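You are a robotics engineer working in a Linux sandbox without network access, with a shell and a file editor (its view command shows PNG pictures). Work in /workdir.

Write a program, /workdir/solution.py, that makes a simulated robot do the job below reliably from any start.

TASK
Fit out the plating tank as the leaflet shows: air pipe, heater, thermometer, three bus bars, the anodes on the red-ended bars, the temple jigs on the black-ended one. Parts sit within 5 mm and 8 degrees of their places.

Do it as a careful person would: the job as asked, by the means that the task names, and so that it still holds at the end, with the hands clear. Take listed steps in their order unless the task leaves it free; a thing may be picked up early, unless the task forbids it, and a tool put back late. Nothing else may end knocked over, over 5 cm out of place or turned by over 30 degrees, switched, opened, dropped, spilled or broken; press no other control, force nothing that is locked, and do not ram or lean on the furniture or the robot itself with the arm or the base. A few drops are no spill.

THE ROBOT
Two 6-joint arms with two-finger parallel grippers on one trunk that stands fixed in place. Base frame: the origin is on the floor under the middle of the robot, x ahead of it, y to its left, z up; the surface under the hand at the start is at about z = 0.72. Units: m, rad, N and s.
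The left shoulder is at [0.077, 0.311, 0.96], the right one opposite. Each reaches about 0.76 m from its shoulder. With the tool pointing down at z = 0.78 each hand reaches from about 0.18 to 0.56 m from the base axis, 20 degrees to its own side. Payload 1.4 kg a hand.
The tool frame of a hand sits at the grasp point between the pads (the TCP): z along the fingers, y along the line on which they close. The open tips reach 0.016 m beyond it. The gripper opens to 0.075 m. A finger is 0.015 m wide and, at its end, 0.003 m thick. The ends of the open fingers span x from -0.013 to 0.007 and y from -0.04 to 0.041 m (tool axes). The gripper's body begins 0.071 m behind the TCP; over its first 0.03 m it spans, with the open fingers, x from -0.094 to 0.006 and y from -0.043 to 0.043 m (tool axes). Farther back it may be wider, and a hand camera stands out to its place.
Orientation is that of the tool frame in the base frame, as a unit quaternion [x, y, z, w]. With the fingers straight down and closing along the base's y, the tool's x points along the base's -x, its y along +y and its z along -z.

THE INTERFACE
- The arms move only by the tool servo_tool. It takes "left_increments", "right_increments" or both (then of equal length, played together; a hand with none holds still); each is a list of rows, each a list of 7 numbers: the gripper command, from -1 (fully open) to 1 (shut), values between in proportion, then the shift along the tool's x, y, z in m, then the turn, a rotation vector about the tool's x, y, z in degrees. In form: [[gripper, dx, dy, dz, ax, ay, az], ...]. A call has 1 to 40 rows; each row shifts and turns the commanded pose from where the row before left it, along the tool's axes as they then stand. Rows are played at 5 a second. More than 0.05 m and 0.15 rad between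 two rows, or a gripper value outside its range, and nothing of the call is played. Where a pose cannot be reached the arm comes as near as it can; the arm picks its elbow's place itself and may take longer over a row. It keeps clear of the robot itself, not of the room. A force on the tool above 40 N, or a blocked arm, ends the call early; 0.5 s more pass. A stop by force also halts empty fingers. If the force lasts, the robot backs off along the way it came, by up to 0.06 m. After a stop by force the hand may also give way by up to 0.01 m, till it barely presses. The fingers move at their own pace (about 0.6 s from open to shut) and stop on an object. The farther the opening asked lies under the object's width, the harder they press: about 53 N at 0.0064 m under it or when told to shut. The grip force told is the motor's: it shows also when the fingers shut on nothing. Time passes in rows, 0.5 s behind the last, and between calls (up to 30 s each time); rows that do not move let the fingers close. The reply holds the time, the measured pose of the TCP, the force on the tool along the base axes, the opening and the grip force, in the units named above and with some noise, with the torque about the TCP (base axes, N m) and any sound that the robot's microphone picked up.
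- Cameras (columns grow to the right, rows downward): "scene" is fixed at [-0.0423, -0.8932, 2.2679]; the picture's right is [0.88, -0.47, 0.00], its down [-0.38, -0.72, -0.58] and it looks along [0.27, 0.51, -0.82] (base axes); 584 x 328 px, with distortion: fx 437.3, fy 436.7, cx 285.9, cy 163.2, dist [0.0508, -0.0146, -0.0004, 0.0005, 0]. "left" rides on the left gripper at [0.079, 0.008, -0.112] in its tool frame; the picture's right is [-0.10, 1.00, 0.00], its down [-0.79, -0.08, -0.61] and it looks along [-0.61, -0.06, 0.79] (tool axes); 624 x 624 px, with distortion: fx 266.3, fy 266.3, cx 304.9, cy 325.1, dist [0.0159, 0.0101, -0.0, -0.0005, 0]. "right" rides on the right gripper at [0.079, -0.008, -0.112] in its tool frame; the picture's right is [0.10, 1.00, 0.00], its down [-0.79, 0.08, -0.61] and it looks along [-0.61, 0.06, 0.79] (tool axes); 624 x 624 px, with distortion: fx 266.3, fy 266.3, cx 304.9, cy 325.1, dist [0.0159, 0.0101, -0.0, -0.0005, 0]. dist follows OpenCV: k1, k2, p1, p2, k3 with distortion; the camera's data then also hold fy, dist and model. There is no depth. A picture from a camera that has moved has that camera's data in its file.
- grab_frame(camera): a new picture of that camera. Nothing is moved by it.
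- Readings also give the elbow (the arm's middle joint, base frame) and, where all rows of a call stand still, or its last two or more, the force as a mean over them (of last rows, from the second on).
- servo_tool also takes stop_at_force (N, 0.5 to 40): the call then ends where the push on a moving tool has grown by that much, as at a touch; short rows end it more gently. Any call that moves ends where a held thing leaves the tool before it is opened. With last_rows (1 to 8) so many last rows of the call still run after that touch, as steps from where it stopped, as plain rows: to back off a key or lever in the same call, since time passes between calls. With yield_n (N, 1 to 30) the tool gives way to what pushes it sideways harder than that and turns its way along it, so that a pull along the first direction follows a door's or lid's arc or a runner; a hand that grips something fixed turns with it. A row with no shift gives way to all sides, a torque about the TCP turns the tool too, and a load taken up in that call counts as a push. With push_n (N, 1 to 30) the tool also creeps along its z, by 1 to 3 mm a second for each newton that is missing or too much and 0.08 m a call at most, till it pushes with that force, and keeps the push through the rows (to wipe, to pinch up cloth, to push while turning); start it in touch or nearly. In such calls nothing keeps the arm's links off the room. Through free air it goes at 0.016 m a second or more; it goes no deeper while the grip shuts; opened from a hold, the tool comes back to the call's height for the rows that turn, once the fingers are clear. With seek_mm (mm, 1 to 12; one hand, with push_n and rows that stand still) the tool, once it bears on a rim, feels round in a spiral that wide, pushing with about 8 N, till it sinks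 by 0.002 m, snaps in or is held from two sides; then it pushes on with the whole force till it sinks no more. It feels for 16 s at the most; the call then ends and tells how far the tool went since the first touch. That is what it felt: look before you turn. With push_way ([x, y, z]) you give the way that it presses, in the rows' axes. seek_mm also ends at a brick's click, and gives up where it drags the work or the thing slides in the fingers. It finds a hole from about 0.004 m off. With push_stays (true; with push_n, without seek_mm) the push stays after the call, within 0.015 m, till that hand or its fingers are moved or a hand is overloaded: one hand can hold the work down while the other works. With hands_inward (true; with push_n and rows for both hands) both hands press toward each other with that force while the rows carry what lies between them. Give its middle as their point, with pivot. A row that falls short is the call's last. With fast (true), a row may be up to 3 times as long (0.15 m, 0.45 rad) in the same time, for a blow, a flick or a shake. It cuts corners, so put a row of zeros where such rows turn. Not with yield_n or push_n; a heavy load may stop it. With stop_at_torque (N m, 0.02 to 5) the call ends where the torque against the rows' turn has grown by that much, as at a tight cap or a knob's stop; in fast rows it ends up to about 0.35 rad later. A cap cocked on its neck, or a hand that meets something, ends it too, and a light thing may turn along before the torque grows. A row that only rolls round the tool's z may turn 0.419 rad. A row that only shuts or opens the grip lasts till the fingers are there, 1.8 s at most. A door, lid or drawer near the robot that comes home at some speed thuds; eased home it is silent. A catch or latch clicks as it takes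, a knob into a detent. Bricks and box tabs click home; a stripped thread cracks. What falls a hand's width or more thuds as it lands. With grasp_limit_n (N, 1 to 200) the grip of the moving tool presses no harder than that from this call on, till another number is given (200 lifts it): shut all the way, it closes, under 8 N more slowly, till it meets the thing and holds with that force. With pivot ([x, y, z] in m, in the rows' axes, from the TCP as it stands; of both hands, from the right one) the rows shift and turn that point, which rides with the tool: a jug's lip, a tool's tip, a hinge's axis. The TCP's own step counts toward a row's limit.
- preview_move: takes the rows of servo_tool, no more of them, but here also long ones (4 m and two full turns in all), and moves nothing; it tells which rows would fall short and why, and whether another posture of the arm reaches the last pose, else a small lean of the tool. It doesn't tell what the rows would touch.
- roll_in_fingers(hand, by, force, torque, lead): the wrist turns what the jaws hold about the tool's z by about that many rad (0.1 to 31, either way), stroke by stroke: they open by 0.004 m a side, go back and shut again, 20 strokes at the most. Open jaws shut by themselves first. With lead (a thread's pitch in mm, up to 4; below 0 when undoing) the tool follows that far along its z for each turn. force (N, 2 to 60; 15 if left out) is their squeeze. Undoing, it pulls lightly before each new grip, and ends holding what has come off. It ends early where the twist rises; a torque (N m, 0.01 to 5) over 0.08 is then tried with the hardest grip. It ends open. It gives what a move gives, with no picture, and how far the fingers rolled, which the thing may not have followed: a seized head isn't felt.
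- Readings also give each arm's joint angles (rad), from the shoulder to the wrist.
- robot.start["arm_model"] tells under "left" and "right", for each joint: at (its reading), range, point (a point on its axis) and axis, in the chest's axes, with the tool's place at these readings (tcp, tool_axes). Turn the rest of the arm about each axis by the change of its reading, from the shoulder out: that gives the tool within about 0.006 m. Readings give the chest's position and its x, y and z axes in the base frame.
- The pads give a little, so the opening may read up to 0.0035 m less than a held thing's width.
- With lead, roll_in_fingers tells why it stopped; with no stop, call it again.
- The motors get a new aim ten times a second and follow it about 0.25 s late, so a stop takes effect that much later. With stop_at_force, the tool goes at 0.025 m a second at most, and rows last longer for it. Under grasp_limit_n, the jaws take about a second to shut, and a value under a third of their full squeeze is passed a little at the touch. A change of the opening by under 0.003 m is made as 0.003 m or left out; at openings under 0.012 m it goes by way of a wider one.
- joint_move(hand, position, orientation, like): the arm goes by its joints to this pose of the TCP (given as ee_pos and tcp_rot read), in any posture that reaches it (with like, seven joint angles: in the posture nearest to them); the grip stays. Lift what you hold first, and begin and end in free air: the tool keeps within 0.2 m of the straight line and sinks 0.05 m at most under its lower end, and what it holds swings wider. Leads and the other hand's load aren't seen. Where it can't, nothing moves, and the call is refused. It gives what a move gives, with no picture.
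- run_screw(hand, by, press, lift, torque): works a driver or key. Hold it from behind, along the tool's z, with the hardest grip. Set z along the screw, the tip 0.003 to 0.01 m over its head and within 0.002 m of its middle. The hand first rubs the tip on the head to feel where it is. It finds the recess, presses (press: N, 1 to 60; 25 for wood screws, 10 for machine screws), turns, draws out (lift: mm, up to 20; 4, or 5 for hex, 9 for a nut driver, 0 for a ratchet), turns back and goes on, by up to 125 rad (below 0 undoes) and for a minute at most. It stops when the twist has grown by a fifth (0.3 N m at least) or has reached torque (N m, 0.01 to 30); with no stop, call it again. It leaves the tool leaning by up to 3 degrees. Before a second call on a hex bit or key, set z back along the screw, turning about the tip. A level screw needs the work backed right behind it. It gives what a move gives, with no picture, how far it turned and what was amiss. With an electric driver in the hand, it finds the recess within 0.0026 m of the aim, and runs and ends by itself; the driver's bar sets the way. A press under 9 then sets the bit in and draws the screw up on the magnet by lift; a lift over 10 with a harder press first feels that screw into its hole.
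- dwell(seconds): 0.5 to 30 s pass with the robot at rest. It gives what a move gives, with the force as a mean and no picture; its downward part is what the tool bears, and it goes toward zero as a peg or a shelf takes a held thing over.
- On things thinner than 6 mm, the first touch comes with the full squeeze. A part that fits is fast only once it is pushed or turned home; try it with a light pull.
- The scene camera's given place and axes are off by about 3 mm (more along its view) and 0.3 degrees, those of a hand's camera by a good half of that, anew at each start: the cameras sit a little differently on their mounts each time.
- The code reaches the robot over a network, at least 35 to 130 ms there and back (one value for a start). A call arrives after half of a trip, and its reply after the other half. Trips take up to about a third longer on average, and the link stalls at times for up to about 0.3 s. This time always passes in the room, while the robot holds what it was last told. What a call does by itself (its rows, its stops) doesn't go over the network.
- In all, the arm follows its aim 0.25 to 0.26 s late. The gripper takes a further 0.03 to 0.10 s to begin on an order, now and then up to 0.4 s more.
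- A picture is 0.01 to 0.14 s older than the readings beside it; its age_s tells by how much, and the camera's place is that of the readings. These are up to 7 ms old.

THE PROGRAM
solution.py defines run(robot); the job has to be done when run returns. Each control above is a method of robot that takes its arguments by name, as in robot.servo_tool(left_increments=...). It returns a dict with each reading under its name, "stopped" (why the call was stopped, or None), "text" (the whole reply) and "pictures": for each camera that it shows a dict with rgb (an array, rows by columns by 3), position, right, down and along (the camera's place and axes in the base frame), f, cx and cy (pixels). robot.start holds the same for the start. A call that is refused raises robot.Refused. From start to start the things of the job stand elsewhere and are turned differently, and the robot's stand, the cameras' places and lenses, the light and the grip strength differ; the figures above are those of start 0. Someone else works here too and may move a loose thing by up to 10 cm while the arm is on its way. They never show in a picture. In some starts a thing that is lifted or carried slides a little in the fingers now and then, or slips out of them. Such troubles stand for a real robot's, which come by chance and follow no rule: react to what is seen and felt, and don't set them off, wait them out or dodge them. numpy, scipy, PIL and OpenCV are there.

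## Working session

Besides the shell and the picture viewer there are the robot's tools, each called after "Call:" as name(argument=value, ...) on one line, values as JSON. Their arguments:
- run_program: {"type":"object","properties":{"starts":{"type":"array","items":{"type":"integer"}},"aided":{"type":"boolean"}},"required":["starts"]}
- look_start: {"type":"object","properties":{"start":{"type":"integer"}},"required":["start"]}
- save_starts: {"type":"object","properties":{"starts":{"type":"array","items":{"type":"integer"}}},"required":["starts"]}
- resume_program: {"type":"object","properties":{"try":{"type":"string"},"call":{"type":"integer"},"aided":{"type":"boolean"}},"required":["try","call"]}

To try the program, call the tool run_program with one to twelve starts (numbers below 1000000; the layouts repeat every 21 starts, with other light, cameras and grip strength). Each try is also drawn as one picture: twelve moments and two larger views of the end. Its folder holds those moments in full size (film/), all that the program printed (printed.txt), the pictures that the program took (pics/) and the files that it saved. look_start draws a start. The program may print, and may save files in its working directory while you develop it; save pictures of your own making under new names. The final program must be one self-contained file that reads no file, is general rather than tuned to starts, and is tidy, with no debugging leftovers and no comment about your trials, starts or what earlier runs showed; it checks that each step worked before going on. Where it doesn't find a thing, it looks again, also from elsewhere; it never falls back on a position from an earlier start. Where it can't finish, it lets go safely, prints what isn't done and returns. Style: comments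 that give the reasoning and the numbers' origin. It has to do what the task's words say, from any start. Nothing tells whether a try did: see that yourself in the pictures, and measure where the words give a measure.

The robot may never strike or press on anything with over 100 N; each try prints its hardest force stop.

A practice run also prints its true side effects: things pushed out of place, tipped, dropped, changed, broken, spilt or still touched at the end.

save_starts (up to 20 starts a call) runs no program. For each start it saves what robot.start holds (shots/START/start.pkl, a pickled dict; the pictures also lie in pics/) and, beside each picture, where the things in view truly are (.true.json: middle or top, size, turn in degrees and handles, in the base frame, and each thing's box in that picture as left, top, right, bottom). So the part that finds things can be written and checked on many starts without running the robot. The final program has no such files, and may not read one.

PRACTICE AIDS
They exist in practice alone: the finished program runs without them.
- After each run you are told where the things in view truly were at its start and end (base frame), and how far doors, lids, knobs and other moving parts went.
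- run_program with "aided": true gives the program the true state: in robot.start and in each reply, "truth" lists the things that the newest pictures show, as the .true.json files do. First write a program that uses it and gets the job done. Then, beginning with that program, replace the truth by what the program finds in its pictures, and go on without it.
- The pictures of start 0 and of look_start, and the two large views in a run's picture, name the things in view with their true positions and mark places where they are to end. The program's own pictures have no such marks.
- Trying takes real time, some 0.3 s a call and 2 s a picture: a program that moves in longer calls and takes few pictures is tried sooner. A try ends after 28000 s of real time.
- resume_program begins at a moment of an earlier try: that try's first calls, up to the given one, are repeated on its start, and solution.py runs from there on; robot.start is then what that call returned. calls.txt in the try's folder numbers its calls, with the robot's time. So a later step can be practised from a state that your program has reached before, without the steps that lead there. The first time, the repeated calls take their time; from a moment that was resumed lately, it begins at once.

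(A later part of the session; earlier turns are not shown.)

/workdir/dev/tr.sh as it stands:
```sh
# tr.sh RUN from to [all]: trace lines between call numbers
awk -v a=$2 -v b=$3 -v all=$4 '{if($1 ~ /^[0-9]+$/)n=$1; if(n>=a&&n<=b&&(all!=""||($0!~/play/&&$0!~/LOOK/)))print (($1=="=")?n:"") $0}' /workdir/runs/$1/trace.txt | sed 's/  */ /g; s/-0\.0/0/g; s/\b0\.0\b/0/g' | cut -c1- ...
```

View /workdir/v/a.png

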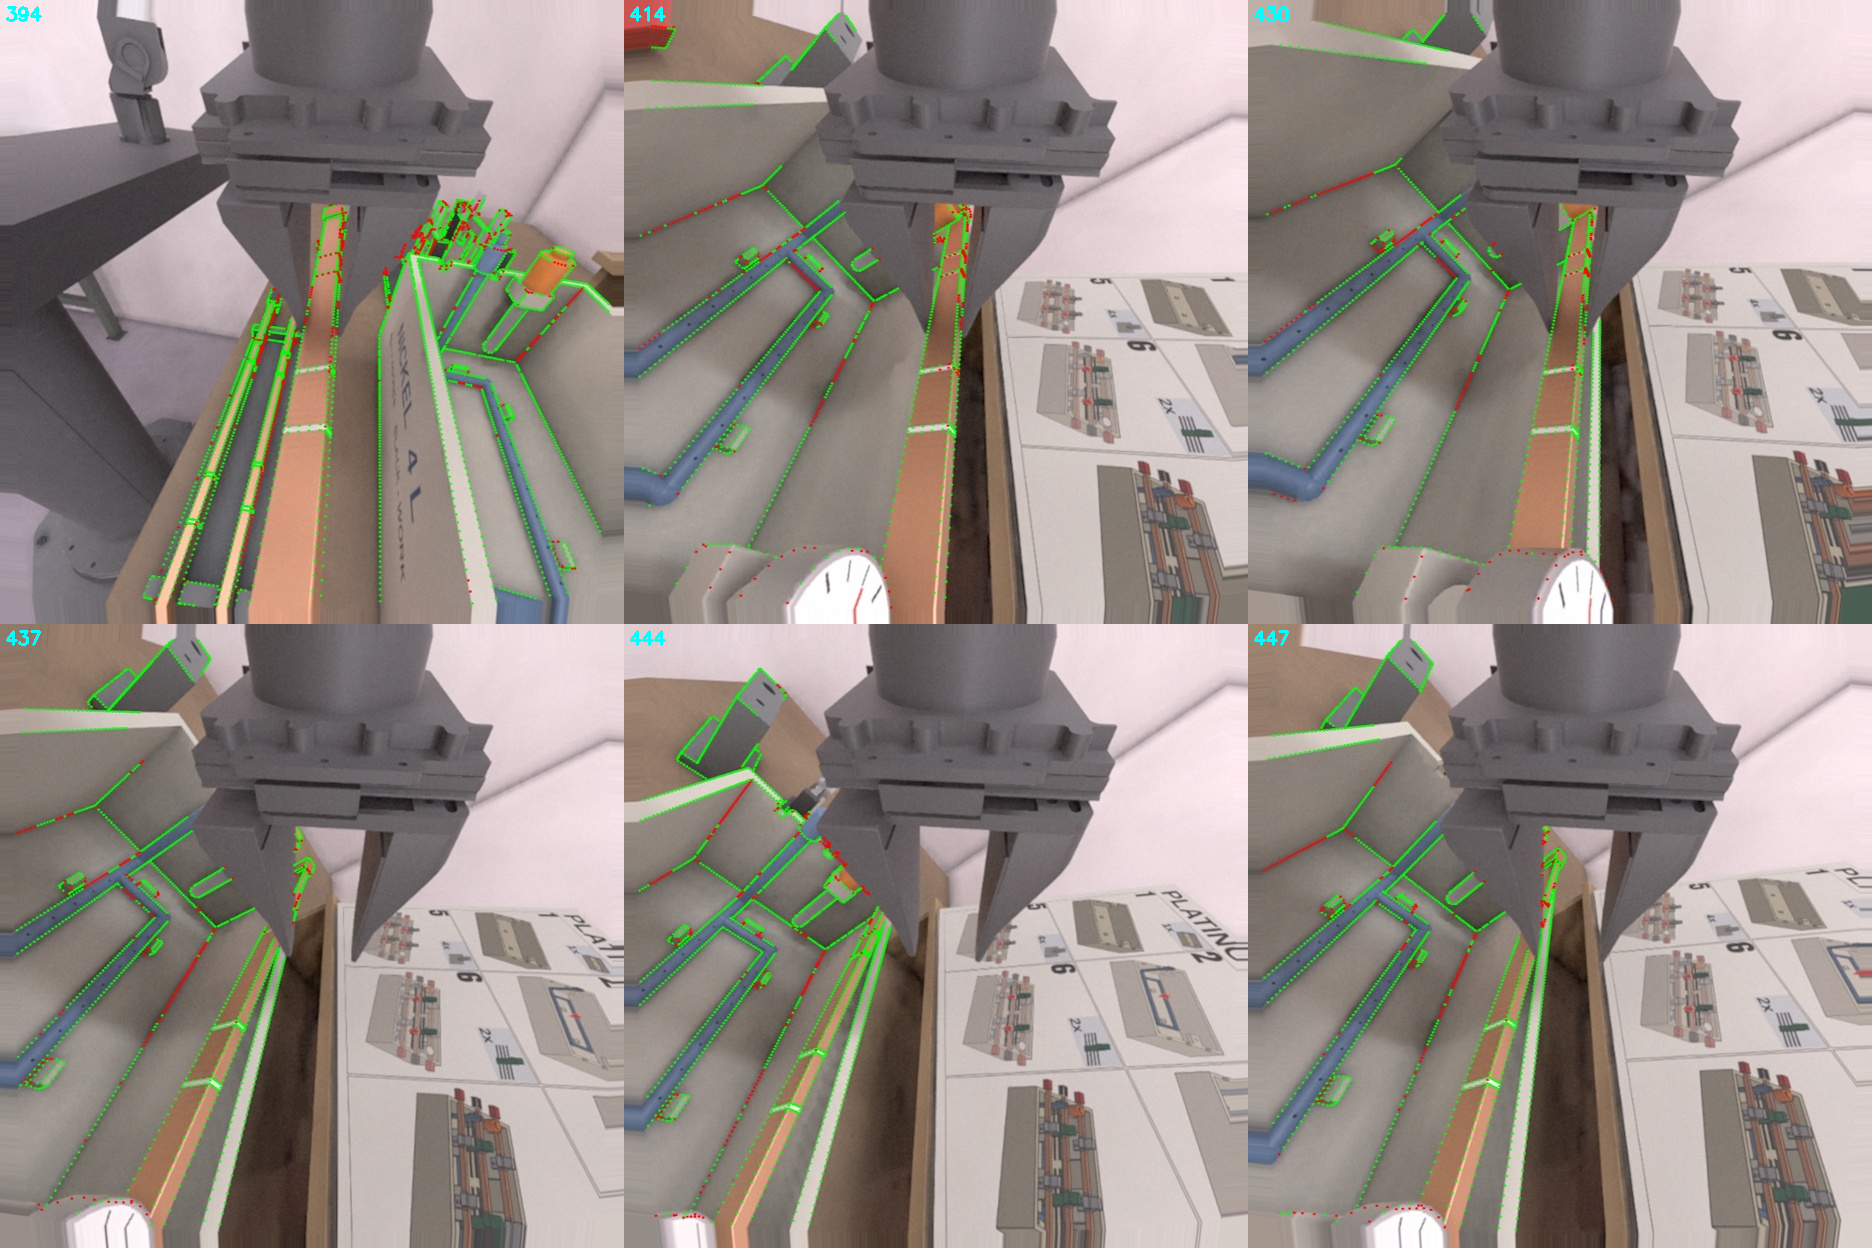

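```bash
cd /workdir; bash dev/tr.sh 032_start52 446 474 all | cut -c1-140 | awk 'NR%3==0'; for s in 57 97 60; do echo == $s; grep -E "SAY|FOUND|FELL|GONE|PICK bus" runs/032_start$s/trace.txt | grep -v "stopped on its way" | cut -c1-150 | head -42; done
```

```text
448 = bus bar 0.83 grip[0 -1.8 1.0][-0.8 0.3 0.2] true[1.3 0.7 -0.3] tilt 65
 451 r play1 at [390 -81 757] miss [-1.2 -1.9 -1.9] [-0.5 -0.5 0] trim [-0.4 -1.0 1.8] F [2 -1 -6] w 5.6 
 454 r play1 at [392 -80 776] miss [0.4 -1.1 -0.6] [-1.0 0 0] trim [1.2 1.8 1.9] F [0 -0 -6] w 5.6 
 457 r play1 at [392 -80 793] miss [0.4 -0.5 -0.3] [-0.9 0.1 0] trim [1.1 3.0 1.7] F [0 1 -7] w 5.6 
 460 r play1 at [391 -80 810] miss [0 0.1 -0.3] [-1.0 0 0.1] trim [0.8 4.1 2.1] F [0 -0 -5] w 5.6 
 463 r play1 at [392 -79 828] miss [0.5 0.4 0.6] [-0.9 0.1 0.1] trim [0.4 4.1 2.6] F [2 0 -6] w 5.6 
 466 r play1 at [392 -79 846] miss [0.3 0.4 0.8] [-0.9 0 0.1] trim [0.5 3.9 2.3] F [0 1 -6] w 5.6 
 469 r play1 at [391 -79 862] miss [-0.2 0.6 -0.1] [-0.8 -0.1 0.1] trim [0.6 4.0 2.0] F [1 -1 -6] w 5.6 
 473 LOOK r tank 0.82 anode 0.67 bar r 0.77
 474 r play1 at [391 -77 883] miss [0.1 2.9 1.9] [-0.3 0.2 0.5] trim [0.7 3.6 1.5] F [-4 -3 -4] w 5.6 
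== 57
273 PICK bus bar right az 180 tilt 31 lean 16 w 5.8 skew 0
339 FOUND bus bar [1.2 2.6 -0.7][103.4 -0.0 -0.1]
340 FELL bus bar n305 row 0/40 from[3 -4 43] -> [0 5 -0] yaw 0 tilt 66 z 0.740 found err [2 1 0] tilt 103
340 PICK bus bar right az 90 tilt 90 lean -22 w 15.4 skew 180
419 SAY Trying again: the bus bar is held up on its way in.
460 SAY Trying again: the bus bar is held up on its way in.
497 SAY Trying again: the bus bar is held up on its way in.
547 SAY Trying again: no hand reaches with the bus bar.
572 FOUND bus bar [-2.2 3.6 2.2][-51.5 -0.0 -0.1]
573 FELL bus bar n387 row 1/40 from[1 0 127] -> [19 198 99] yaw 174 tilt 129 z 0.840 found err [1 1 0] tilt 51
573 PICK bus bar right az 122 tilt 73 lean -10 w 16.5 skew 0
612 SAY Trying again: the bus bar has slid in the fingers.
659 PICK bus bar right az 109 tilt 52 lean 0 w 15.5 skew 0
674 SAY Trying again: something is in the fingers' way.
679 PICK bus bar right az 109 tilt 52 lean 0 w 15.5 skew 0
694 SAY Trying again: something is in the fingers' way.
699 PICK bus bar right az 109 tilt 52 lean 0 w 15.5 skew 0
714 SAY Trying again: something is in the fingers' way.
719 GONE far red bar: the bus bar would not go into its place
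719 PICK bus bar right az 180 tilt 31 lean 6 w 5.8 skew 0
787 FOUND bus bar [-1.0 3.3 -0.7][-65.3 0.1 -0.1]
788 FELL bus bar n752 row 0/40 from[2 -3 44] -> [-2 4 -0] yaw 0 tilt 57 z 0.740 found err [2 1 0] tilt 65
788 PICK bus bar left az 73 tilt 61 lean -2 w 16.2 skew 0
809 SAY Trying again: the fingers did not close on the bus bar.
827 PICK bus bar left az 73 tilt 61 lean -4 w 16.2 skew 0
830 SAY Trying again: the bus bar has been moved.
830 PICK bus bar right az 180 tilt 25 lean 8 w 5.8 skew 0
896 FOUND bus bar [-2.2 0.1 0.5][0.4 -0.0 0.1]
897 FELL bus bar n863 row 1/37 from[-1 -1 44] -> [-3 1 -0] yaw 0 tilt 0 z 0.740 found err [2 1 -1] tilt 0
897 PICK bus bar right az 180 tilt 25 lean 8 w 5.8 skew 0
976 PICK bus bar right az 180 tilt 25 lean 0 w 5.8 skew 0
1037 FOUND bus bar [-3.2 -3.3 -0.2][0.1 101.5 -148.5]
1038 FELL bus bar n1006 row 2/36 from[2 -1 44] -> [-4 -0 -0] yaw 0 tilt 64 z 0.740 found err [1 1 0] tilt 69
1038 SAY Trying again: no hand reaches with the bus bar.
1060 FOUND bus bar [-3.1 -3.0 -0.4][0.3 103.9 -146.9]
1060 SAY Trying again: no hand reaches with the bus bar.
1083 FOUND bus bar [-3.3 -3.1 -0.9][0.0 103.8 -147.0]
1083 SAY Trying again: no hand reaches with the bus bar.
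1105 FOUND bus bar [-3.2 -3.1 -0.1][-0.2 104.4 -146.6]
1105 SAY Trying again: no hand reaches with the bus bar.
1128 FOUND bus bar [-3.2 -3.3 -0.6][-0.3 101.7 -148.5]
1128 SAY Trying again: no hand reaches with the bus bar.
== 97
316 PICK bus bar right az 180 tilt 31 lean 14 w 5.8 skew 0
379 FOUND bus bar [0.7 -0.6 -0.0][0.2 0.7 -179.6]
380 FELL bus bar n346 row 2/37 from[2 -1 42] -> [-0 -0 -0] yaw 0 tilt 0 z 0.740 found err [0 1 -0] tilt 1
380 PICK bus bar right az 180 tilt 30 lean 14 w 5.8 skew 180
446 FOUND bus bar [1.5 -0.3 0.3][0.1 -0.5 180.0]
447 FELL bus bar n410 row 0/36 from[2 -0 43] -> [1 1 -0] yaw 0 tilt 0 z 0.740 found err [1 1 -1] tilt 0
447 PICK bus bar right az 180 tilt 30 lean 14 w 5.8 skew 180
526 PICK bus bar right az 180 tilt 28 lean 4 w 5.8 skew 0
595 FOUND bus bar [1.7 -0.2 0.2][-1.1 0.2 -0.0]
596 FELL bus bar n559 row 0/40 from[2 0 44] -> [1 0 -0] yaw 0 tilt 0 z 0.740 found err [1 1 -1] tilt 1
596 PICK bus bar right az 180 tilt 25 lean 6 w 5.8 skew 0
662 FOUND bus bar [2.2 -0.1 0.6][0.3 0.6 0.0]
663 FELL bus bar n627 row 0/40 from[3 1 44] -> [2 -0 -0] yaw 0 tilt 0 z 0.740 found err [1 0 -1] tilt 1
663 PICK bus bar right az 180 tilt 25 lean 6 w 5.8 skew 0
691 SAY Trying again: the bus bar has fallen out of the hand.
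729 FOUND bus bar [3.7 0.4 0.8][0.7 -0.5 -179.9]
729 PICK bus bar right az 180 tilt 30 lean 4 w 5.8 skew 180
746 SAY Trying again: the bus bar has been moved.
764 PICK bus bar right az 180 tilt 25 lean 6 w 5.8 skew 0
839 PICK bus bar right az 180 tilt 25 lean 0 w 5.8 skew 0
904 FOUND bus bar [3.0 -11.2 0.4][-85.5 -2.6 3.1]
905 FELL bus bar n868 row 0/29 from[0 2 43] -> [2 -12 1] yaw 3 tilt 90 z 0.741 found err [-0 0 0] tilt 86
905 PICK bus bar right az 90 tilt 60 lean -22 w 16.2 skew 0
1003 SAY Trying again: the bus bar cannot be made out in the hand.
1006 SAY Trying again: the bus bar cannot be made out in the hand.
1009 SAY Trying again: the bus bar has slid in the fingers.
1012 SAY Trying again: the bus bar cannot be made out in the hand.
1015 SAY Trying again: the bus bar cannot be made out in the hand.
1018 SAY Trying again: the bus bar cannot be made out in the hand.
1021 SAY Trying again: the bus bar cannot be made out in the hand.
1024 SAY Trying again: the bus bar cannot be made out in the hand.
1027 SAY Trying again: the bus bar cannot be made out in the hand.
1030 SAY Trying again: the bus bar cannot be made out in the hand.
1030 GONE near red bar: the bus bar would not go into its place
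1062 SAY Not done: near red bar, far right anode, far left anode, near right anode, near left anode, right jig, left jig.
1063 SAY worst 329.0 mm; moved plati 0/0, heate 2/2, anode 0/0; calls 1063
== 60
276 PICK bus bar right az 180 tilt 28 lean 22 w 5.8 skew 0
341 FOUND bus bar [1.0 -0.7 -0.5][-0.1 0.1 -179.9]
342 FELL bus bar n306 row 0/32 from[2 -1 44] -> [0 1 -0] yaw 0 tilt 0 z 0.740 found err [1 1 0] tilt 0
342 PICK bus bar right az 180 tilt 30 lean 22 w 5.8 skew 180
359 SAY Trying again: the bus bar has been moved.
377 PICK bus bar right az 180 tilt 31 lean 22 w 5.8 skew 0
440 FOUND bus bar [3.5 3.1 0.9][-39.3 0.1 -0.1]
441 FELL bus bar n406 row 1/34 from[4 -3 43] -> [2 5 -0] yaw 0 tilt 40 z 0.740 found err [1 1 -1] tilt 39
441 PICK bus bar right az 109 tilt 52 lean 0 w 15.5 skew 0
465 SAY Trying again: the fingers did not close on the bus bar.
483 PICK bus bar right az 109 tilt 52 lean 0 w 15.5 skew 0
486 SAY Trying again: the bus bar has been moved.
486 PICK bus bar right az 180 tilt 31 lean 22 w 5.8 skew 0
560 PICK bus bar right az 180 tilt 28 lean 12 w 5.8 skew 0
626 FOUND bus bar [0.6 3.1 3.8][2.6 -0.8 178.3]
627 FELL bus bar n592 row 1/39 from[1 -3 43] -> [1 5 3] yaw -1 tilt 2 z 0.743 found err [1 -0 -1] tilt 2
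627 PICK bus bar right az 180 tilt 30 lean 12 w 5.8 skew 180
691 FOUND bus bar [3.2 0.1 0.8][-1.5 0.0 0.8]
692 FELL bus bar n657 row 1/39 from[4 1 46] -> [2 3 -0] yaw 1 tilt 0 z 0.740 found err [2 1 -1] tilt 2
692 PICK bus bar right az 180 tilt 25 lean 12 w 5.8 skew 0
767 PICK bus bar right az 180 tilt 25 lean 2 w 5.8 skew 0
833 FOUND bus bar [7.8 -9.0 2.7][35.1 2.6 2.8]
834 FELL bus bar n800 row 1/34 from[3 -0 44] -> [7 -9 3] yaw 3 tilt 37 z 0.743 found err [1 1 0] tilt 35
834 PICK bus bar right az 180 tilt 30 lean 0 w 5.8 skew 0
851 SAY Trying again: the bus bar has been moved.
868 PICK bus bar right az 180 tilt 30 lean 2 w 5.8 skew 0
871 SAY Trying again: the bus bar has been moved.
871 PICK bus bar right az 180 tilt 30 lean 2 w 5.8 skew 0
887 SAY Trying again: something is in the fingers' way.
903 PICK bus bar right az 180 tilt 20 lean 0 w 5.8 skew 180
906 SAY Trying again: the bus bar has been moved.
906 PICK bus bar right az 180 tilt 25 lean 2 w 5.8 skew 0
912 SAY Trying again: the bus bar is not where it was.
948 FOUND bus bar [6.3 -2.9 -0.6][36.9 0.1 0.0]
948 PICK bus bar right az 180 tilt 30 lean 2 w 5.8 skew 0
965 SAY Trying again: something is in the fingers' way.
981 PICK bus bar right az 180 tilt 30 lean 2 w 5.8 skew 0
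1066 FOUND bus bar [7.8 5.5 2.8][0.5 1.8 -3.9]
1067 FELL bus bar n1040 row 0/39 from[8 5 127] -> [8 6 2] yaw -4 tilt 178 z 0.743 found err [0 -1 -0] tilt 2
1067 PICK bus bar right az 180 tilt 30 lean 0 w 5.8 skew 0
1161 SAY Not done: far right anode, far left anode, near right anode, near left anode, right jig, left jig.
1162 SAY worst 340.7 mm; moved plati 0/0, heate 1/0, jig s 0/0; calls 1162
```

```bash
cd /workdir; bash dev/tr.sh 032_start60 341 378 all | cut -c1-170; bash dev/tr.sh 032_start97 663 765 | cut -c1-170;  bash dev/tr.sh 032_start60 834 982 | cut -c1-170
```

```text
 341 LOOK l tank 0.85 jig s 0.68 bar r 0.67
341 FOUND bus bar [1.0 -0.7 -0.5][-0.1 0.1 -179.9]
342 FELL bus bar n306 row 0/32 from[2 -1 44] -> [0 1 -0] yaw 0 tilt 0 z 0.740 found err [1 1 0] tilt 0
342 PICK bus bar right az 180 tilt 30 lean 22 w 5.8 skew 180
 343 l play32 at [321 419 1029] miss [-1.0 0.2 -1.3] [-0.4 0.1 -0.2] trim [0 0 0] F [5 2 2] w 74.5 
 344 r play24 at [430 -45 932] miss [0.9 0 -0.3] [0.2 0.3 -0.4] trim [0 0 0] F [-7 -3 -2] w 22.2 
 346 LOOK r tank 0.88 anode 0.70 heate 0.82 bar r 0.79
346 = bus bar 0.94 grip[0.6 1.9 184.5][0 2.0 179.9] true[0.9 0.7 0.3] tilt 0
 347 r play1 at [426 -47 784] miss [-3.1 -3.2 -1.8] [-0.4 1.1 -0.1] trim [0 0 0] F [0 0 3] w 22.2 
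 349 LOOK r tank 0.71 bar r 0.84
349 = bus bar 0.83 grip[-0.4 0.9 36.6][0.5 -1.5 -179.9] true[1.1 0.7 0.1] tilt 0
 350 r play1 at [434 -43 782] miss [4.2 1.9 1.3] [0.4 -1.1 0.1] trim [-0.4 0.5 0.4] F [-8 -2 2] w 22.2 
 351 r play1 at [431 -44 776] miss [2.0 0.5 -0.4] [0.3 -0.6 -0.1] trim [-1.6 -0.3 -0.1] F [0 -0 3] w 22.2 
 352 r play1 at [431 -44 770] miss [1.6 0.4 -1.0] [0.4 -0.7 0] trim [-2.4 -0.6 0.1] F [-1 -1 3] w 22.2 
 353 r play1 at [430 -44 767] miss [0.3 0.8 0] [0.5 -0.8 0] trim [-3.1 -0.7 0.5] F [-0 0 2] w 22.2 
 354 r play1 at [429 -43 762] miss [-0.2 1.4 0] [0.5 -0.9 0.2] trim [-3.2 -1.1 0.4] F [1 -0 2] w 22.2 
 355 r play1 at [428 -44 758] miss [-0.6 0.6 0.6] [0.6 -1.0 0.1] trim [-3.2 -1.7 0.4] F [-0 -0 3] w 22.2 
 356 r play1 at [429 -44 753] miss [0.1 0.4 0.4] [0.5 -0.8 0] trim [-3.0 -2.0 0.2] F [-0 0 4] w 22.2 
 357 r play1 at [428 -45 748] miss [-0.8 -0.6 0.3] [0.5 -0.8 0] trim [-3.1 -2.1 0] F [-3 -1 4] w 22.2 
 359 LOOK r tank 0.64 bar r 0.81
359 = bus bar 0.77 grip[1.1 -1.0 -0.4][-1.7 0.6 -0.1] true[0.8 0.8 -0.1] tilt 0
359 SAY Trying again: the bus bar has been moved.
 360 r play1 at [429 -45 756] miss [0.7 0.4 -1.4] [0.5 -0.8 -0.1] trim [-2.8 -1.7 -0.1] F [6 3 -3] w 22.2 
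 361 r play1 at [430 -45 768] miss [2.1 0.7 1.2] [0.6 -1.1 -0.2] trim [-3.1 -1.9 0.4] F [2 2 -3] w 22.2 
 362 r play1 at [429 -46 777] miss [1.0 -0.1 0.1] [0.6 -0.9 -0.1] trim [-4.0 -2.2 -0.1] F [-0 1 -4] w 22.2 
 363 r play1 at [429 -45 786] miss [0.5 0.6 -0.3] [0.6 -1.0 0] trim [-4.5 -2.2 -0.1] F [0 1 -4] w 22.2 
 364 r play1 at [429 -46 796] miss [0.5 -0.4 -1.1] [0.5 -1.0 -0.2] trim [-4.7 -2.4 0] F [0 1 -5] w 22.2 
 365 r play1 at [429 -46 806] miss [0.5 -0.3 -0.4] [0.6 -1.0 0] trim [-5.0 -2.3 0.4] F [0 1 -4] w 22.2 
 366 r play1 at [429 -46 816] miss [0.8 0.4 -0.1] [0.6 -1.0 0] trim [-5.2 -2.2 0.5] F [1 2 -4] w 22.2 
 367 r play1 at [428 -46 826] miss [-0.6 0.3 -0.4] [0.6 -1.0 0] trim [-5.6 -2.4 0.6] F [0 0 -4] w 22.2 
 368 r play1 at [428 -46 835] miss [-0.4 -0.4 -0.6] [0.6 -1.0 0] trim [-5.4 -2.5 0.7] F [1 0 -4] w 22.2 
 369 r play1 at [427 -47 846] miss [-0.7 -0.7 0.7] [0.6 -1.0 0] trim [-5.3 -2.4 0.9] F [0 1 -4] w 22.2 
 370 r play1 at [428 -47 856] miss [-0.5 -0.6 0.1] [0.6 -1.0 0] trim [-5.0 -2.2 0.6] F [2 1 -3] w 22.2 
 371 r play1 at [429 -46 866] miss [0.4 0 0.2] [0.6 -1.1 0] trim [-4.8 -1.9 0.5] F [1 1 -3] w 22.2 
 372 r play1 at [428 -45 876] miss [-0.2 0.8 0.4] [0.6 -1.2 0.1] trim [-5.1 -2.0 0.4] F [2 0 -4] w 22.2 
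 373 r play1 at [428 -46 885] miss [-0.5 0.3 0.2] [0.7 -1.1 0] trim [-5.1 -2.3 0.3] F [1 0 -3] w 22.2 
 374 r play1 at [428 -47 895] miss [-0.1 -0.4 -0.2] [0.6 -1.0 0] trim [-4.9 -2.5 0.2] F [1 2 -4] w 22.2 
 375 r play1 at [428 -46 905] miss [-0.5 0 0.7] [0.6 -1.0 0] trim [-4.9 -2.3 0.2] F [0 1 -4] w 22.2 
 376 r play1 at [428 -46 915] miss [0.1 -0.2 0.3] [0.6 -1.0 0] trim [-4.7 -2.4 -0.1] F [1 0 -3] w 22.2 
 377 r play1 at [427 -47 924] miss [-0.7 -0.5 -0.2] [0.5 -0.9 0] trim [-4.8 -2.3 -0.2] F [-1 -0 -4] w 22.2 
377 PICK bus bar right az 180 tilt 31 lean 22 w 5.8 skew 0
 378 r play1 at [432 -43 931] miss [2.6 1.8 -1.3] [0.3 -0.5 0] trim [0 0 0] F [-2 -1 -3] w 22.2 
663 FELL bus bar n627 row 0/40 from[3 1 44] -> [2 -0 -0] yaw 0 tilt 0 z 0.740 found err [1 0 -1] tilt 1
663 PICK bus bar right az 180 tilt 25 lean 6 w 5.8 skew 0
667 = bus bar 0.89 grip[-1.3 -1.7 184.8][0.9 0.8 0.1] true[0.9 0.6 -0.7] tilt 0
670 = bus bar 0.82 grip[0.4 -2.6 37.7][-0.1 -0.3 -0.1] true[0.8 0.7 -0.4] tilt 0
680 = bus bar 0.70 grip[0 1.0 -0.2][0.3 0.3 -0.4] true[0.8 0.5 -0.1] tilt 0
684 = bus bar 0.77 grip[0 0 -0.6][-0.5 0.6 -0.1] true[0 1.0 -0.1] tilt 0
691 SAY Trying again: the bus bar has fallen out of the hand.
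707 HUNT 19
707 FIND black bar
729 FOUND bus bar [3.7 0.4 0.8][0.7 -0.5 -179.9]
729 PICK bus bar right az 180 tilt 30 lean 4 w 5.8 skew 180
733 = bus bar 0.89 grip[-5.7 1.8 183.9][-1.3 0.4 179.8] true[0 1.0 -1.1] tilt 0
736 = bus bar 0.80 grip[-0.6 1.8 37.7][-1.3 -1.3 -179.9] true[0.1 1.4 -0.5] tilt 0
746 = bus bar 0.69 grip[0.4 -0.5 -0.6][-1.2 -0.1 0.1] true[-0.2 0.9 -0.2] tilt 0
746 SAY Trying again: the bus bar has been moved.
764 PICK bus bar right az 180 tilt 25 lean 6 w 5.8 skew 0
834 FELL bus bar n800 row 1/34 from[3 -0 44] -> [7 -9 3] yaw 3 tilt 37 z 0.743 found err [1 1 0] tilt 35
834 PICK bus bar right az 180 tilt 30 lean 0 w 5.8 skew 0
838 = bus bar 0.92 grip[-3.3 105.9 143.2][-1.3 -0.1 -0.1] true[0.7 1.0 -0.2] tilt 37
841 = bus bar 0.84 grip[1.8 20.3 29.8][-0.6 -0.4 0] true[0.7 1.0 -0.5] tilt 37
851 = bus bar 0.69 grip[24.9 -2.1 5.6][-2.0 3.6 1.6] true[-1.3 -24.5 -0.6] tilt 40
851 SAY Trying again: the bus bar has been moved.
868 PICK bus bar right az 180 tilt 30 lean 2 w 5.8 skew 0
871 = bus bar 0.88 grip[-22.9 120.7 141.3][-0.1 -0.7 0.1] true[-1.5 -4.9 4.7] tilt 40
871 SAY Trying again: the bus bar has been moved.
871 PICK bus bar right az 180 tilt 30 lean 2 w 5.8 skew 0
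874 = bus bar 0.86 grip[-3.3 113.4 137.3][-0.3 0.2 0.1] true[-1.4 -4.2 3.5] tilt 40
877 = bus bar 0.76 grip[-0.4 23.3 27.1][-0.9 0.2 -0.3] true[-1.9 -4.3 2.1] tilt 40
887 = bus bar 0.62 grip[8.9 10.9 10.1][3.6 1.7 -1.1] true[-2.1 -11.9 1.4] tilt 40
887 SAY Trying again: something is in the fingers' way.
903 PICK bus bar right az 180 tilt 20 lean 0 w 5.8 skew 180
906 = bus bar 0.63 grip[-6.7 -0.6 182.0][1.0 -62.4 168.5] true[-1.7 -2.3 0.1] tilt 37
906 SAY Trying again: the bus bar has been moved.
906 PICK bus bar right az 180 tilt 25 lean 2 w 5.8 skew 0
909 = bus bar 0.68 grip[-7.4 -1.7 187.2][0.3 -2.4 0.1] true[4.7 -2.8 7.4] tilt 37
912 = bus bar 0.29 UNSEEN grip[-1.3 -1.2 37.1][0.1 0.1 0] true[4.7 -2.7 7.3] tilt 37
912 SAY Trying again: the bus bar is not where it was.
927 HUNT 18
927 FIND near red bar
948 FOUND bus bar [6.3 -2.9 -0.6][36.9 0.1 0]
948 PICK bus bar right az 180 tilt 30 lean 2 w 5.8 skew 0
952 = bus bar 0.91 grip[3.0 107.6 143.3][0.3 -0.5 -0.1] true[0.2 0.1 -0.4] tilt 37
955 = bus bar 0.86 grip[3.8 20.5 28.4][-0.2 -0.6 0.1] true[0.3 0.2 -0.8] tilt 37
965 = bus bar 0.74 grip[-1.2 10.3 11.6][3.2 0.1 -1.0] true[0.9 1.1 -0.9] tilt 35
965 SAY Trying again: something is in the fingers' way.
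981 PICK bus bar right az 180 tilt 30 lean 2 w 5.8 skew 0
```

```bash
cd /workdir; bash dev/tr.sh 032_start97 905 1030 | cut -c1-190; bash dev/tr.sh 032_start57 340 548 | cut -c1-190; bash dev/tr.sh 032_start45 437 633 | cut -c1-190
```

```text
905 FELL bus bar n868 row 0/29 from[0 2 43] -> [2 -12 1] yaw 3 tilt 90 z 0.741 found err [-0 0 0] tilt 86
905 PICK bus bar right az 90 tilt 60 lean -22 w 16.2 skew 0
910 = bus bar 0.82 grip[-20.8 -173.7 34.7][13.6 0.2 5.8] true[0 0 0.1] tilt 90
913 = bus bar 0.75 grip[-2.8 -37.3 -3.0][0.6 -0.1 -0.2] true[0 0.3 -0.4] tilt 90
923 = bus bar 0.80 grip[-1.2 -0.5 0.6][0.2 -0.3 0.3] true[0 0.2 -0.4] tilt 90
928 = bus bar 0.80 grip[-1.4 -1.1 0.7][-0.2 0.5 1.2] true[-0.1 -0.1 -0.4] tilt 90
957 = bus bar 0.88 grip[-1.4 -1.3 0.8][-0.5 0.5 1.2] true[0.3 0.6 -0.7] tilt 92
957 PUT bus bar tank u 0 v -48 lean -22
957 DROP bus bar n957 row 2/40 from[4 -10 107]
958 SAY Trying again: the right arm was stopped on its way.
960 PUT bus bar tank u 0 v -48 lean -28
964 = bus bar 0.80 seat[2.1 -7.0 51.3][-29.8 0.2 -0.1] sd[0.3 0.4 0.2] grip[-1.3 -1.1 0.8][-0.1 0.1 0.8] true[0.1 0.6 0] tilt 153
971 = bus bar 0.79 seat[-1.0 -0.5 46.2][-28.6 0 -0.1] sd[0.2 0.3 0.2] grip[-1.3 -1.2 0.8][0 0.1 0.8] true[0.4 0.8 0] tilt 154
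978 = bus bar 0.80 seat[-0.6 -0.3 22.6][-28.3 -0.4 0.1] sd[0.2 0.3 0.2] grip[-1.4 -1.2 0.8][0.1 0.1 0.8] true[0.3 0.3 -0.4] tilt 155
983 = bus bar 0.81 seat[0.2 1.0 14.3][-28.6 -0.5 -0.1] sd[0.2 0.3 0.2] grip[-1.4 -1.3 0.8][0.1 0.1 0.8] true[-0.1 0.1 -0.1] tilt 154
988 = bus bar 0.81 seat[-1.2 2.9 8.5][-28.3 -0.8 0.4] sd[0.2 0.3 0.2] grip[-1.4 -1.3 0.9][0.2 0.1 0.8] true[0 0.8 -0.3] tilt 155
995 = bus bar 0.06 UNSEEN seat[-2.1 1.6 0.8][-28.4 -0.8 0.9] sd[0.2 0.3 0.2] grip[-1.4 -1.3 0.9][0.2 0.1 0.8] true[-2.8 0.8 4.4] tilt 148
1003 SAY Trying again: the bus bar cannot be made out in the hand.
1003 PUT bus bar tank u 0 v -48 lean -20
1006 = bus bar 0.20 UNSEEN seat[4.9 -5.8 48.2][-21.9 -1.3 0] sd[0.4 0.4 0.2] grip[-1.5 -1.3 0.8][0.2 0.1 0.8] true[-3.0 0.5 4.0] tilt 141
1006 SAY Trying again: the bus bar cannot be made out in the hand.
1006 PUT bus bar tank u 0 v -48 lean -20
1009 = bus bar 0.51 seat[3.7 4.3 42.2][-22.0 1.9 3.3] sd[0.9 1.8 0.8] grip[-5.8 -12.7 7.4][1.0 -2.4 -2.7] true[-11.1 4.8 14.0] tilt 141
1009 SAY Trying again: the bus bar has slid in the fingers.
1009 PUT bus bar tank u 0 v -48 lean -14
1012 = bus bar 0.22 UNSEEN seat[2.7 -6.7 50.5][-15.8 -1.6 0.3] sd[1.0 1.8 0.8] grip[-5.9 -12.7 7.4][1.0 -2.4 -2.7] true[-12.2 5.3 12.7] tilt 134
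1012 SAY Trying again: the bus bar cannot be made out in the hand.
1012 PUT bus bar tank u 0 v -48 lean -14
1015 = bus bar 0.22 UNSEEN seat[3.5 -6.5 49.5][-15.6 -1.5 0.3] sd[1.0 1.8 0.9] grip[-5.9 -12.7 7.4][1.0 -2.4 -2.7] true[-12.3 6.0 12.8] tilt 134
1015 SAY Trying again: the bus bar cannot be made out in the hand.
1015 PUT bus bar tank u 0 v -48 lean -14
1018 = bus bar 0.20 UNSEEN seat[4.7 -5.3 49.7][-15.5 -1.3 0.1] sd[1.1 1.8 0.9] grip[-5.9 -12.7 7.4][1.0 -2.4 -2.7] true[-12.5 6.3 12.6] tilt 134
1018 SAY Trying again: the bus bar cannot be made out in the hand.
1018 PUT bus bar tank u 0 v -48 lean -14
1021 = bus bar 0.20 UNSEEN seat[5.2 -5.8 48.4][-15.5 -1.4 0.1] sd[1.2 1.9 0.9] grip[-5.9 -12.7 7.4][1.0 -2.4 -2.7] true[-12.0 5.7 12.8] tilt 134
1021 SAY Trying again: the bus bar cannot be made out in the hand.
1021 PUT bus bar tank u 0 v -48 lean -14
1024 = bus bar 0.21 UNSEEN seat[5.2 -5.8 48.2][-15.6 -1.4 0.1] sd[1.2 1.9 0.9] grip[-5.9 -12.7 7.4][1.0 -2.4 -2.7] true[-12.0 5.8 12.0] tilt 134
1024 SAY Trying again: the bus bar cannot be made out in the hand.
1024 PUT bus bar tank u 0 v -48 lean -14
1027 = bus bar 0.17 UNSEEN seat[3.4 -4.8 50.5][-15.3 -1.2 0.1] sd[1.3 1.9 1.0] grip[-5.9 -12.7 7.4][1.0 -2.4 -2.7] true[-12.1 6.0 12.7] tilt 134
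1027 SAY Trying again: the bus bar cannot be made out in the hand.
1027 PUT bus bar tank u 0 v -48 lean -14
1030 = bus bar 0.20 UNSEEN seat[2.0 -5.2 51.1][-15.2 -1.1 0.3] sd[1.3 1.9 1.0] grip[-5.9 -12.7 7.4][1.0 -2.4 -2.7] true[-12.7 5.5 12.1] tilt 134
1030 SAY Trying again: the bus bar cannot be made out in the hand.
1030 GONE near red bar: the bus bar would not go into its place
1030 PUT bus bar bar rest u 0 v 0 lean 20
340 FELL bus bar n305 row 0/40 from[3 -4 43] -> [0 5 -0] yaw 0 tilt 66 z 0.740 found err [2 1 0] tilt 103
340 PICK bus bar right az 90 tilt 90 lean -22 w 15.4 skew 180
344 = bus bar 0.86 grip[-3.9 179.9 -29.2][-0.1 6.1 -179.4] true[1.9 1.3 1.0] tilt 66
347 = bus bar 0.84 grip[-3.3 36.5 -4.0][-0.2 2.3 -179.9] true[1.9 1.2 1.3] tilt 66
357 = bus bar 0.84 grip[-0.5 -0.2 1.1][0.4 -0.1 179.5] true[2.0 1.1 1.5] tilt 66
361 = bus bar 0.79 grip[-0.2 1.0 -0.6][-1.6 -0.4 -0.1] true[1.9 0.8 1.7] tilt 66
387 = bus bar 0.73 grip[-0.4 0.6 -0.6][-1.3 -0.4 0.4] true[1.5 0.4 1.9] tilt 67
387 PUT bus bar tank u 0 v 48 lean -22
387 DROP bus bar n387 row 1/40 from[1 0 127]
388 SAY Trying again: the right arm was stopped on its way.
388 PUT bus bar tank u 0 v 48 lean -24
394 = bus bar 0.66 seat[4.9 -5.0 45.5][-26.4 -2.2 -1.6] sd[0.5 0.6 0.2] grip[-0.6 -0.8 -1.0][-1.4 -0.4 2.1] true[-2.4 2.4 0.7] tilt 137
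401 = bus bar 0.71 seat[-1.0 -0.9 42.2][-25.5 -1.0 0] sd[0.3 0.5 0.2] grip[-0.6 -1.1 -1.0][-1.2 -0.4 2.3] true[-2.3 3.3 1.0] tilt 138
416 = bus bar 0.75 seat[0.2 2.3 31.1][-22.5 2.3 0.5] sd[0.4 0.5 0.2] grip[-0.7 -1.6 -1.1][-1.2 -0.6 2.1] true[-3.2 3.0 1.1] tilt 142
419 SAY Trying again: the bus bar is held up on its way in.
419 PUT bus bar tank u 0 v 48 lean -24
422 = bus bar 0.70 seat[4.2 -5.5 43.7][-26.3 -1.9 -0.2] sd[0.4 0.5 0.2] grip[-0.7 -1.8 -1.1][-1.2 -0.6 2.2] true[-2.8 3.7 0.5] tilt 138
429 = bus bar 0.70 seat[0.3 -1.5 43.0][-25.6 -1.5 -0.2] sd[0.3 0.4 0.2] grip[-0.8 -1.9 -1.1][-1.1 -0.6 2.2] true[-3.5 3.5 1.2] tilt 139
446 = bus bar 0.76 seat[1.8 0.3 28.5][-21.5 3.3 -0.2] sd[0.3 0.5 0.2] grip[-0.7 -2.1 -1.1][-1.4 -0.8 1.9] true[-3.0 3.2 0.7] tilt 142
451 = bus bar 0.77 seat[4.4 0 24.2][-20.8 4.8 -1.4] sd[0.3 0.4 0.2] grip[-0.8 -2.1 -1.1][-1.3 -0.8 1.9] true[-3.1 3.8 1.1] tilt 143
460 SAY Trying again: the bus bar is held up on its way in.
460 PUT bus bar tank u 0 v 48 lean -24
463 = bus bar 0.73 seat[4.4 -4.1 48.2][-25.5 -1.0 -0.6] sd[0.4 0.4 0.2] grip[-0.8 -2.1 -1.0][-1.2 -0.7 1.8] true[-3.1 3.1 1.0] tilt 140
470 = bus bar 0.69 seat[2.0 -2.1 42.8][-25.7 -1.2 -0.4] sd[0.3 0.4 0.2] grip[-0.8 -2.1 -1.0][-1.2 -0.7 1.7] true[-2.5 3.0 1.5] tilt 140
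485 = bus bar 0.75 seat[1.6 0.1 28.4][-22.5 3.0 -0.4] sd[0.3 0.4 0.2] grip[-0.8 -2.1 -1.0][-1.3 -0.7 1.7] true[-2.6 3.1 0.9] tilt 143
490 = bus bar 0.75 seat[1.0 1.3 25.8][-21.4 3.7 -0.7] sd[0.3 0.3 0.2] grip[-0.8 -2.0 -1.0][-1.3 -0.8 1.6] true[-3.0 3.6 0.4] tilt 144
497 SAY Trying again: the bus bar is held up on its way in.
497 PUT bus bar tank u 0 v 48 lean -24
500 = bus bar 0.74 seat[2.8 -6.5 45.2][-26.0 -1.6 0.6] sd[0.4 0.5 0.2] grip[-1.0 -2.0 -0.7][-1.4 -0.8 1.3] true[-2.0 3.1 1.0] tilt 142
507 = bus bar 0.75 seat[1.7 -2.1 41.3][-25.7 -1.2 -0.4] sd[0.4 0.4 0.2] grip[-1.1 -2.1 -0.7][-1.4 -0.7 1.2] true[-2.5 3.8 1.0] tilt 143
517 = bus bar 0.75 seat[2.5 -1.0 25.3][-25.3 0 -0.7] sd[0.4 0.5 0.2] grip[-1.0 -1.6 -0.9][-0.7 -0.5 1.1] true[-2.5 3.7 0.9] tilt 144
522 = bus bar 0.75 seat[1.2 0.3 15.8][-24.7 -0.5 -0.9] sd[0.4 0.4 0.2] grip[-0.8 -1.2 -0.8][-0.6 -0.5 0.9] true[-2.0 3.6 0.5] tilt 145
527 = bus bar 0.74 seat[-0.4 2.2 8.7][-24.9 -1.0 -0.7] sd[0.3 0.4 0.2] grip[-0.7 -1.0 -0.8][-0.6 -0.5 0.8] true[-2.1 3.4 0.5] tilt 145
536 = bus bar 0.71 seat[-0.6 4.2 5.0][-22.7 0.1 -0.4] sd[0.3 0.4 0.2] grip[-0.6 -0.8 -0.8][-0.6 -0.4 0.7] true[-2.1 3.5 0.2] tilt 147
543 = bus bar 0.70 seat[-4.2 -0.2 6.8][-12.0 -0.4 -0.9] sd[0.6 2.1 0.8] grip[2.5 -3.3 37.4][-10.0 0.6 1.0] true[4.8 -1.5 -4.5] tilt 129
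547 SAY Trying again: no hand reaches with the bus bar.
547 FIND tank
437 FELL bus bar n403 row 1/40 from[1 -18 41] -> [4 2 1] yaw 0 tilt 90 z 0.741 found err [0 1 -0] tilt 99
437 PICK bus bar right az 90 tilt 90 lean -24 w 15.4 skew 0
441 = bus bar 0.90 grip[1.0 -180.0 -20.1][-2.8 -0.1 -1.1] true[-0.3 0.8 -1.3] tilt 90
444 = bus bar 0.85 grip[-0.3 -40.6 -1.0][0.3 -0.1 0] true[-0.2 0.9 -1.3] tilt 90
454 = bus bar 0.82 grip[0.5 1.5 0][0.3 0 -0.2] true[-0.1 0.9 -1.3] tilt 90
459 = bus bar 0.84 grip[-2.1 2.2 0.6][1.5 0.3 0.4] true[0.8 1.1 -0.9] tilt 90
482 = bus bar 0.80 grip[-2.2 2.3 0.6][1.2 0.2 0.6] true[0.5 0.8 -1.2] tilt 90
482 PUT bus bar tank u 0 v 48 lean -24
482 DROP bus bar n482 row 2/40 from[5 -0 116]
483 SAY Trying again: the right arm was stopped on its way.
483 PUT bus bar tank u 0 v 48 lean -26
489 = bus bar 0.86 seat[3.8 -7.8 41.7][-27.8 -1.5 1.7] sd[0.4 0.5 0.2] grip[-2.0 2.1 0.4][0.4 0.1 -0.9] true[2.1 -0.3 -0.4] tilt 154
496 = bus bar 0.83 seat[1.2 -1.7 44.5][-27.4 -0.8 0] sd[0.3 0.4 0.2] grip[-2.0 2.2 0.5][0.5 0.1 -1.1] true[1.8 -0.3 -0.2] tilt 155
503 = bus bar 0.74 seat[0 0.5 24.1][-27.2 -0.8 -0.5] sd[0.3 0.5 0.2] grip[-2.1 1.9 0.3][0.3 0 -0.6] true[1.4 -0.2 -0.8] tilt 155
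508 = bus bar 0.79 seat[-1.3 2.9 17.9][-27.3 -1.1 0.3] sd[0.3 0.4 0.2] grip[-2.1 1.8 0.3][0.4 0 -0.5] true[1.9 -0.3 -0.7] tilt 155
513 = bus bar 0.78 seat[-1.5 4.0 10.8][-27.1 -0.8 0.6] sd[0.2 0.4 0.2] grip[-2.1 1.9 0.3][0.5 0 -0.6] true[1.8 -0.3 -0.5] tilt 155
526 = bus bar 0.84 seat[-3.1 7.4 9.9][-24.2 -0.3 2.0] sd[0.3 0.5 0.2] grip[-2.1 2.0 0.2][1.1 0.3 -1.3] true[2.2 -0.5 -0.6] tilt 157
534 SAY Trying again: the bus bar is held up on its way in.
534 PUT bus bar tank u 0 v 48 lean -26
537 = bus bar 0.84 seat[5.1 -7.4 41.8][-28.5 -1.5 0.5] sd[0.4 0.4 0.2] grip[-2.0 2.1 0.4][0.8 0.2 -1.8] true[1.9 0 -0.6] tilt 153
544 = bus bar 0.85 seat[0.7 -2.0 42.7][-27.5 -1.4 0] sd[0.3 0.4 0.2] grip[-2.0 2.0 0.4][0.7 0.2 -1.9] true[2.0 0.2 -0.4] tilt 153
551 = bus bar 0.74 seat[-0.5 0.1 25.3][-27.3 -1.1 0] sd[0.2 0.3 0.2] grip[-2.0 2.0 0.4][0.7 0.2 -1.9] true[1.7 0.2 0] tilt 154
556 = bus bar 0.74 seat[-0.5 3.1 18.6][-26.9 -1.1 -0.1] sd[0.2 0.3 0.2] grip[-2.0 2.0 0.3][0.7 0.1 -1.8] true[1.7 -0.4 -0.3] tilt 154
561 = bus bar 0.77 seat[-2.1 4.7 10.5][-26.7 -0.4 0.8] sd[0.3 0.4 0.2] grip[-2.1 2.0 0.2][0.6 -0.1 -1.9] true[1.0 0.2 -0.3] tilt 154
573 = bus bar 0.82 seat[-3.1 7.4 7.0][-25.2 -1.4 2.9] sd[0.3 0.5 0.2] grip[-2.0 2.3 0.1][0.9 0.2 -3.4] true[1.2 -0.6 -0.7] tilt 156
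582 SAY Trying again: the bus bar is held up on its way in.
582 PUT bus bar tank u 0 v 48 lean -26
585 = bus bar 0.83 seat[4.5 -5.9 41.2][-28.4 -1.9 0.7] sd[0.4 0.4 0.2] grip[-2.0 2.2 0.3][0.6 0.1 -4.1] true[1.3 -0.5 0] tilt 152
592 = bus bar 0.83 seat[0.5 -2.6 43.9][-27.5 -1.1 0.3] sd[0.3 0.4 0.2] grip[-2.0 2.2 0.3][0.5 0.1 -4.3] true[1.6 -0.1 -0.6] tilt 153
599 = bus bar 0.76 seat[-0.3 0.2 26.1][-27.4 -0.8 0] sd[0.2 0.3 0.2] grip[-1.9 2.3 0.3][0.6 0.1 -4.4] true[1.7 -0.5 -0.8] tilt 153
604 = bus bar 0.80 seat[0.8 3.2 17.6][-27.0 -0.6 -0.7] sd[0.3 0.4 0.2] grip[-2.0 2.0 0.2][0.3 0 -4.0] true[1.8 -0.1 -0.4] tilt 153
609 = bus bar 0.80 seat[-2.5 2.1 6.4][-27.5 -0.6 0.5] sd[0.3 0.4 0.2] grip[-2.1 2.0 0.2][0.4 0 -3.9] true[1.4 -0.5 -0.2] tilt 153
618 = bus bar 0.80 seat[-2.2 3.9 5.4][-25.6 -0.5 0.8] sd[0.2 0.3 0.2] grip[-2.1 2.0 0.2][0.5 0 -4.0] true[1.7 -0.1 -0.2] tilt 155
629 = bus bar 0.91 seat[-3.3 12.8 5.4][1.7 -2.1 5.9] sd[0.5 0.7 0.7] grip[-2.1 0.4 47.4][-26.0 2.2 -8.0] true[0.8 0.9 -0.2] tilt 178
632 PICK bus bar right az 109 tilt 52 lean 0 w 15.5 skew 0
```

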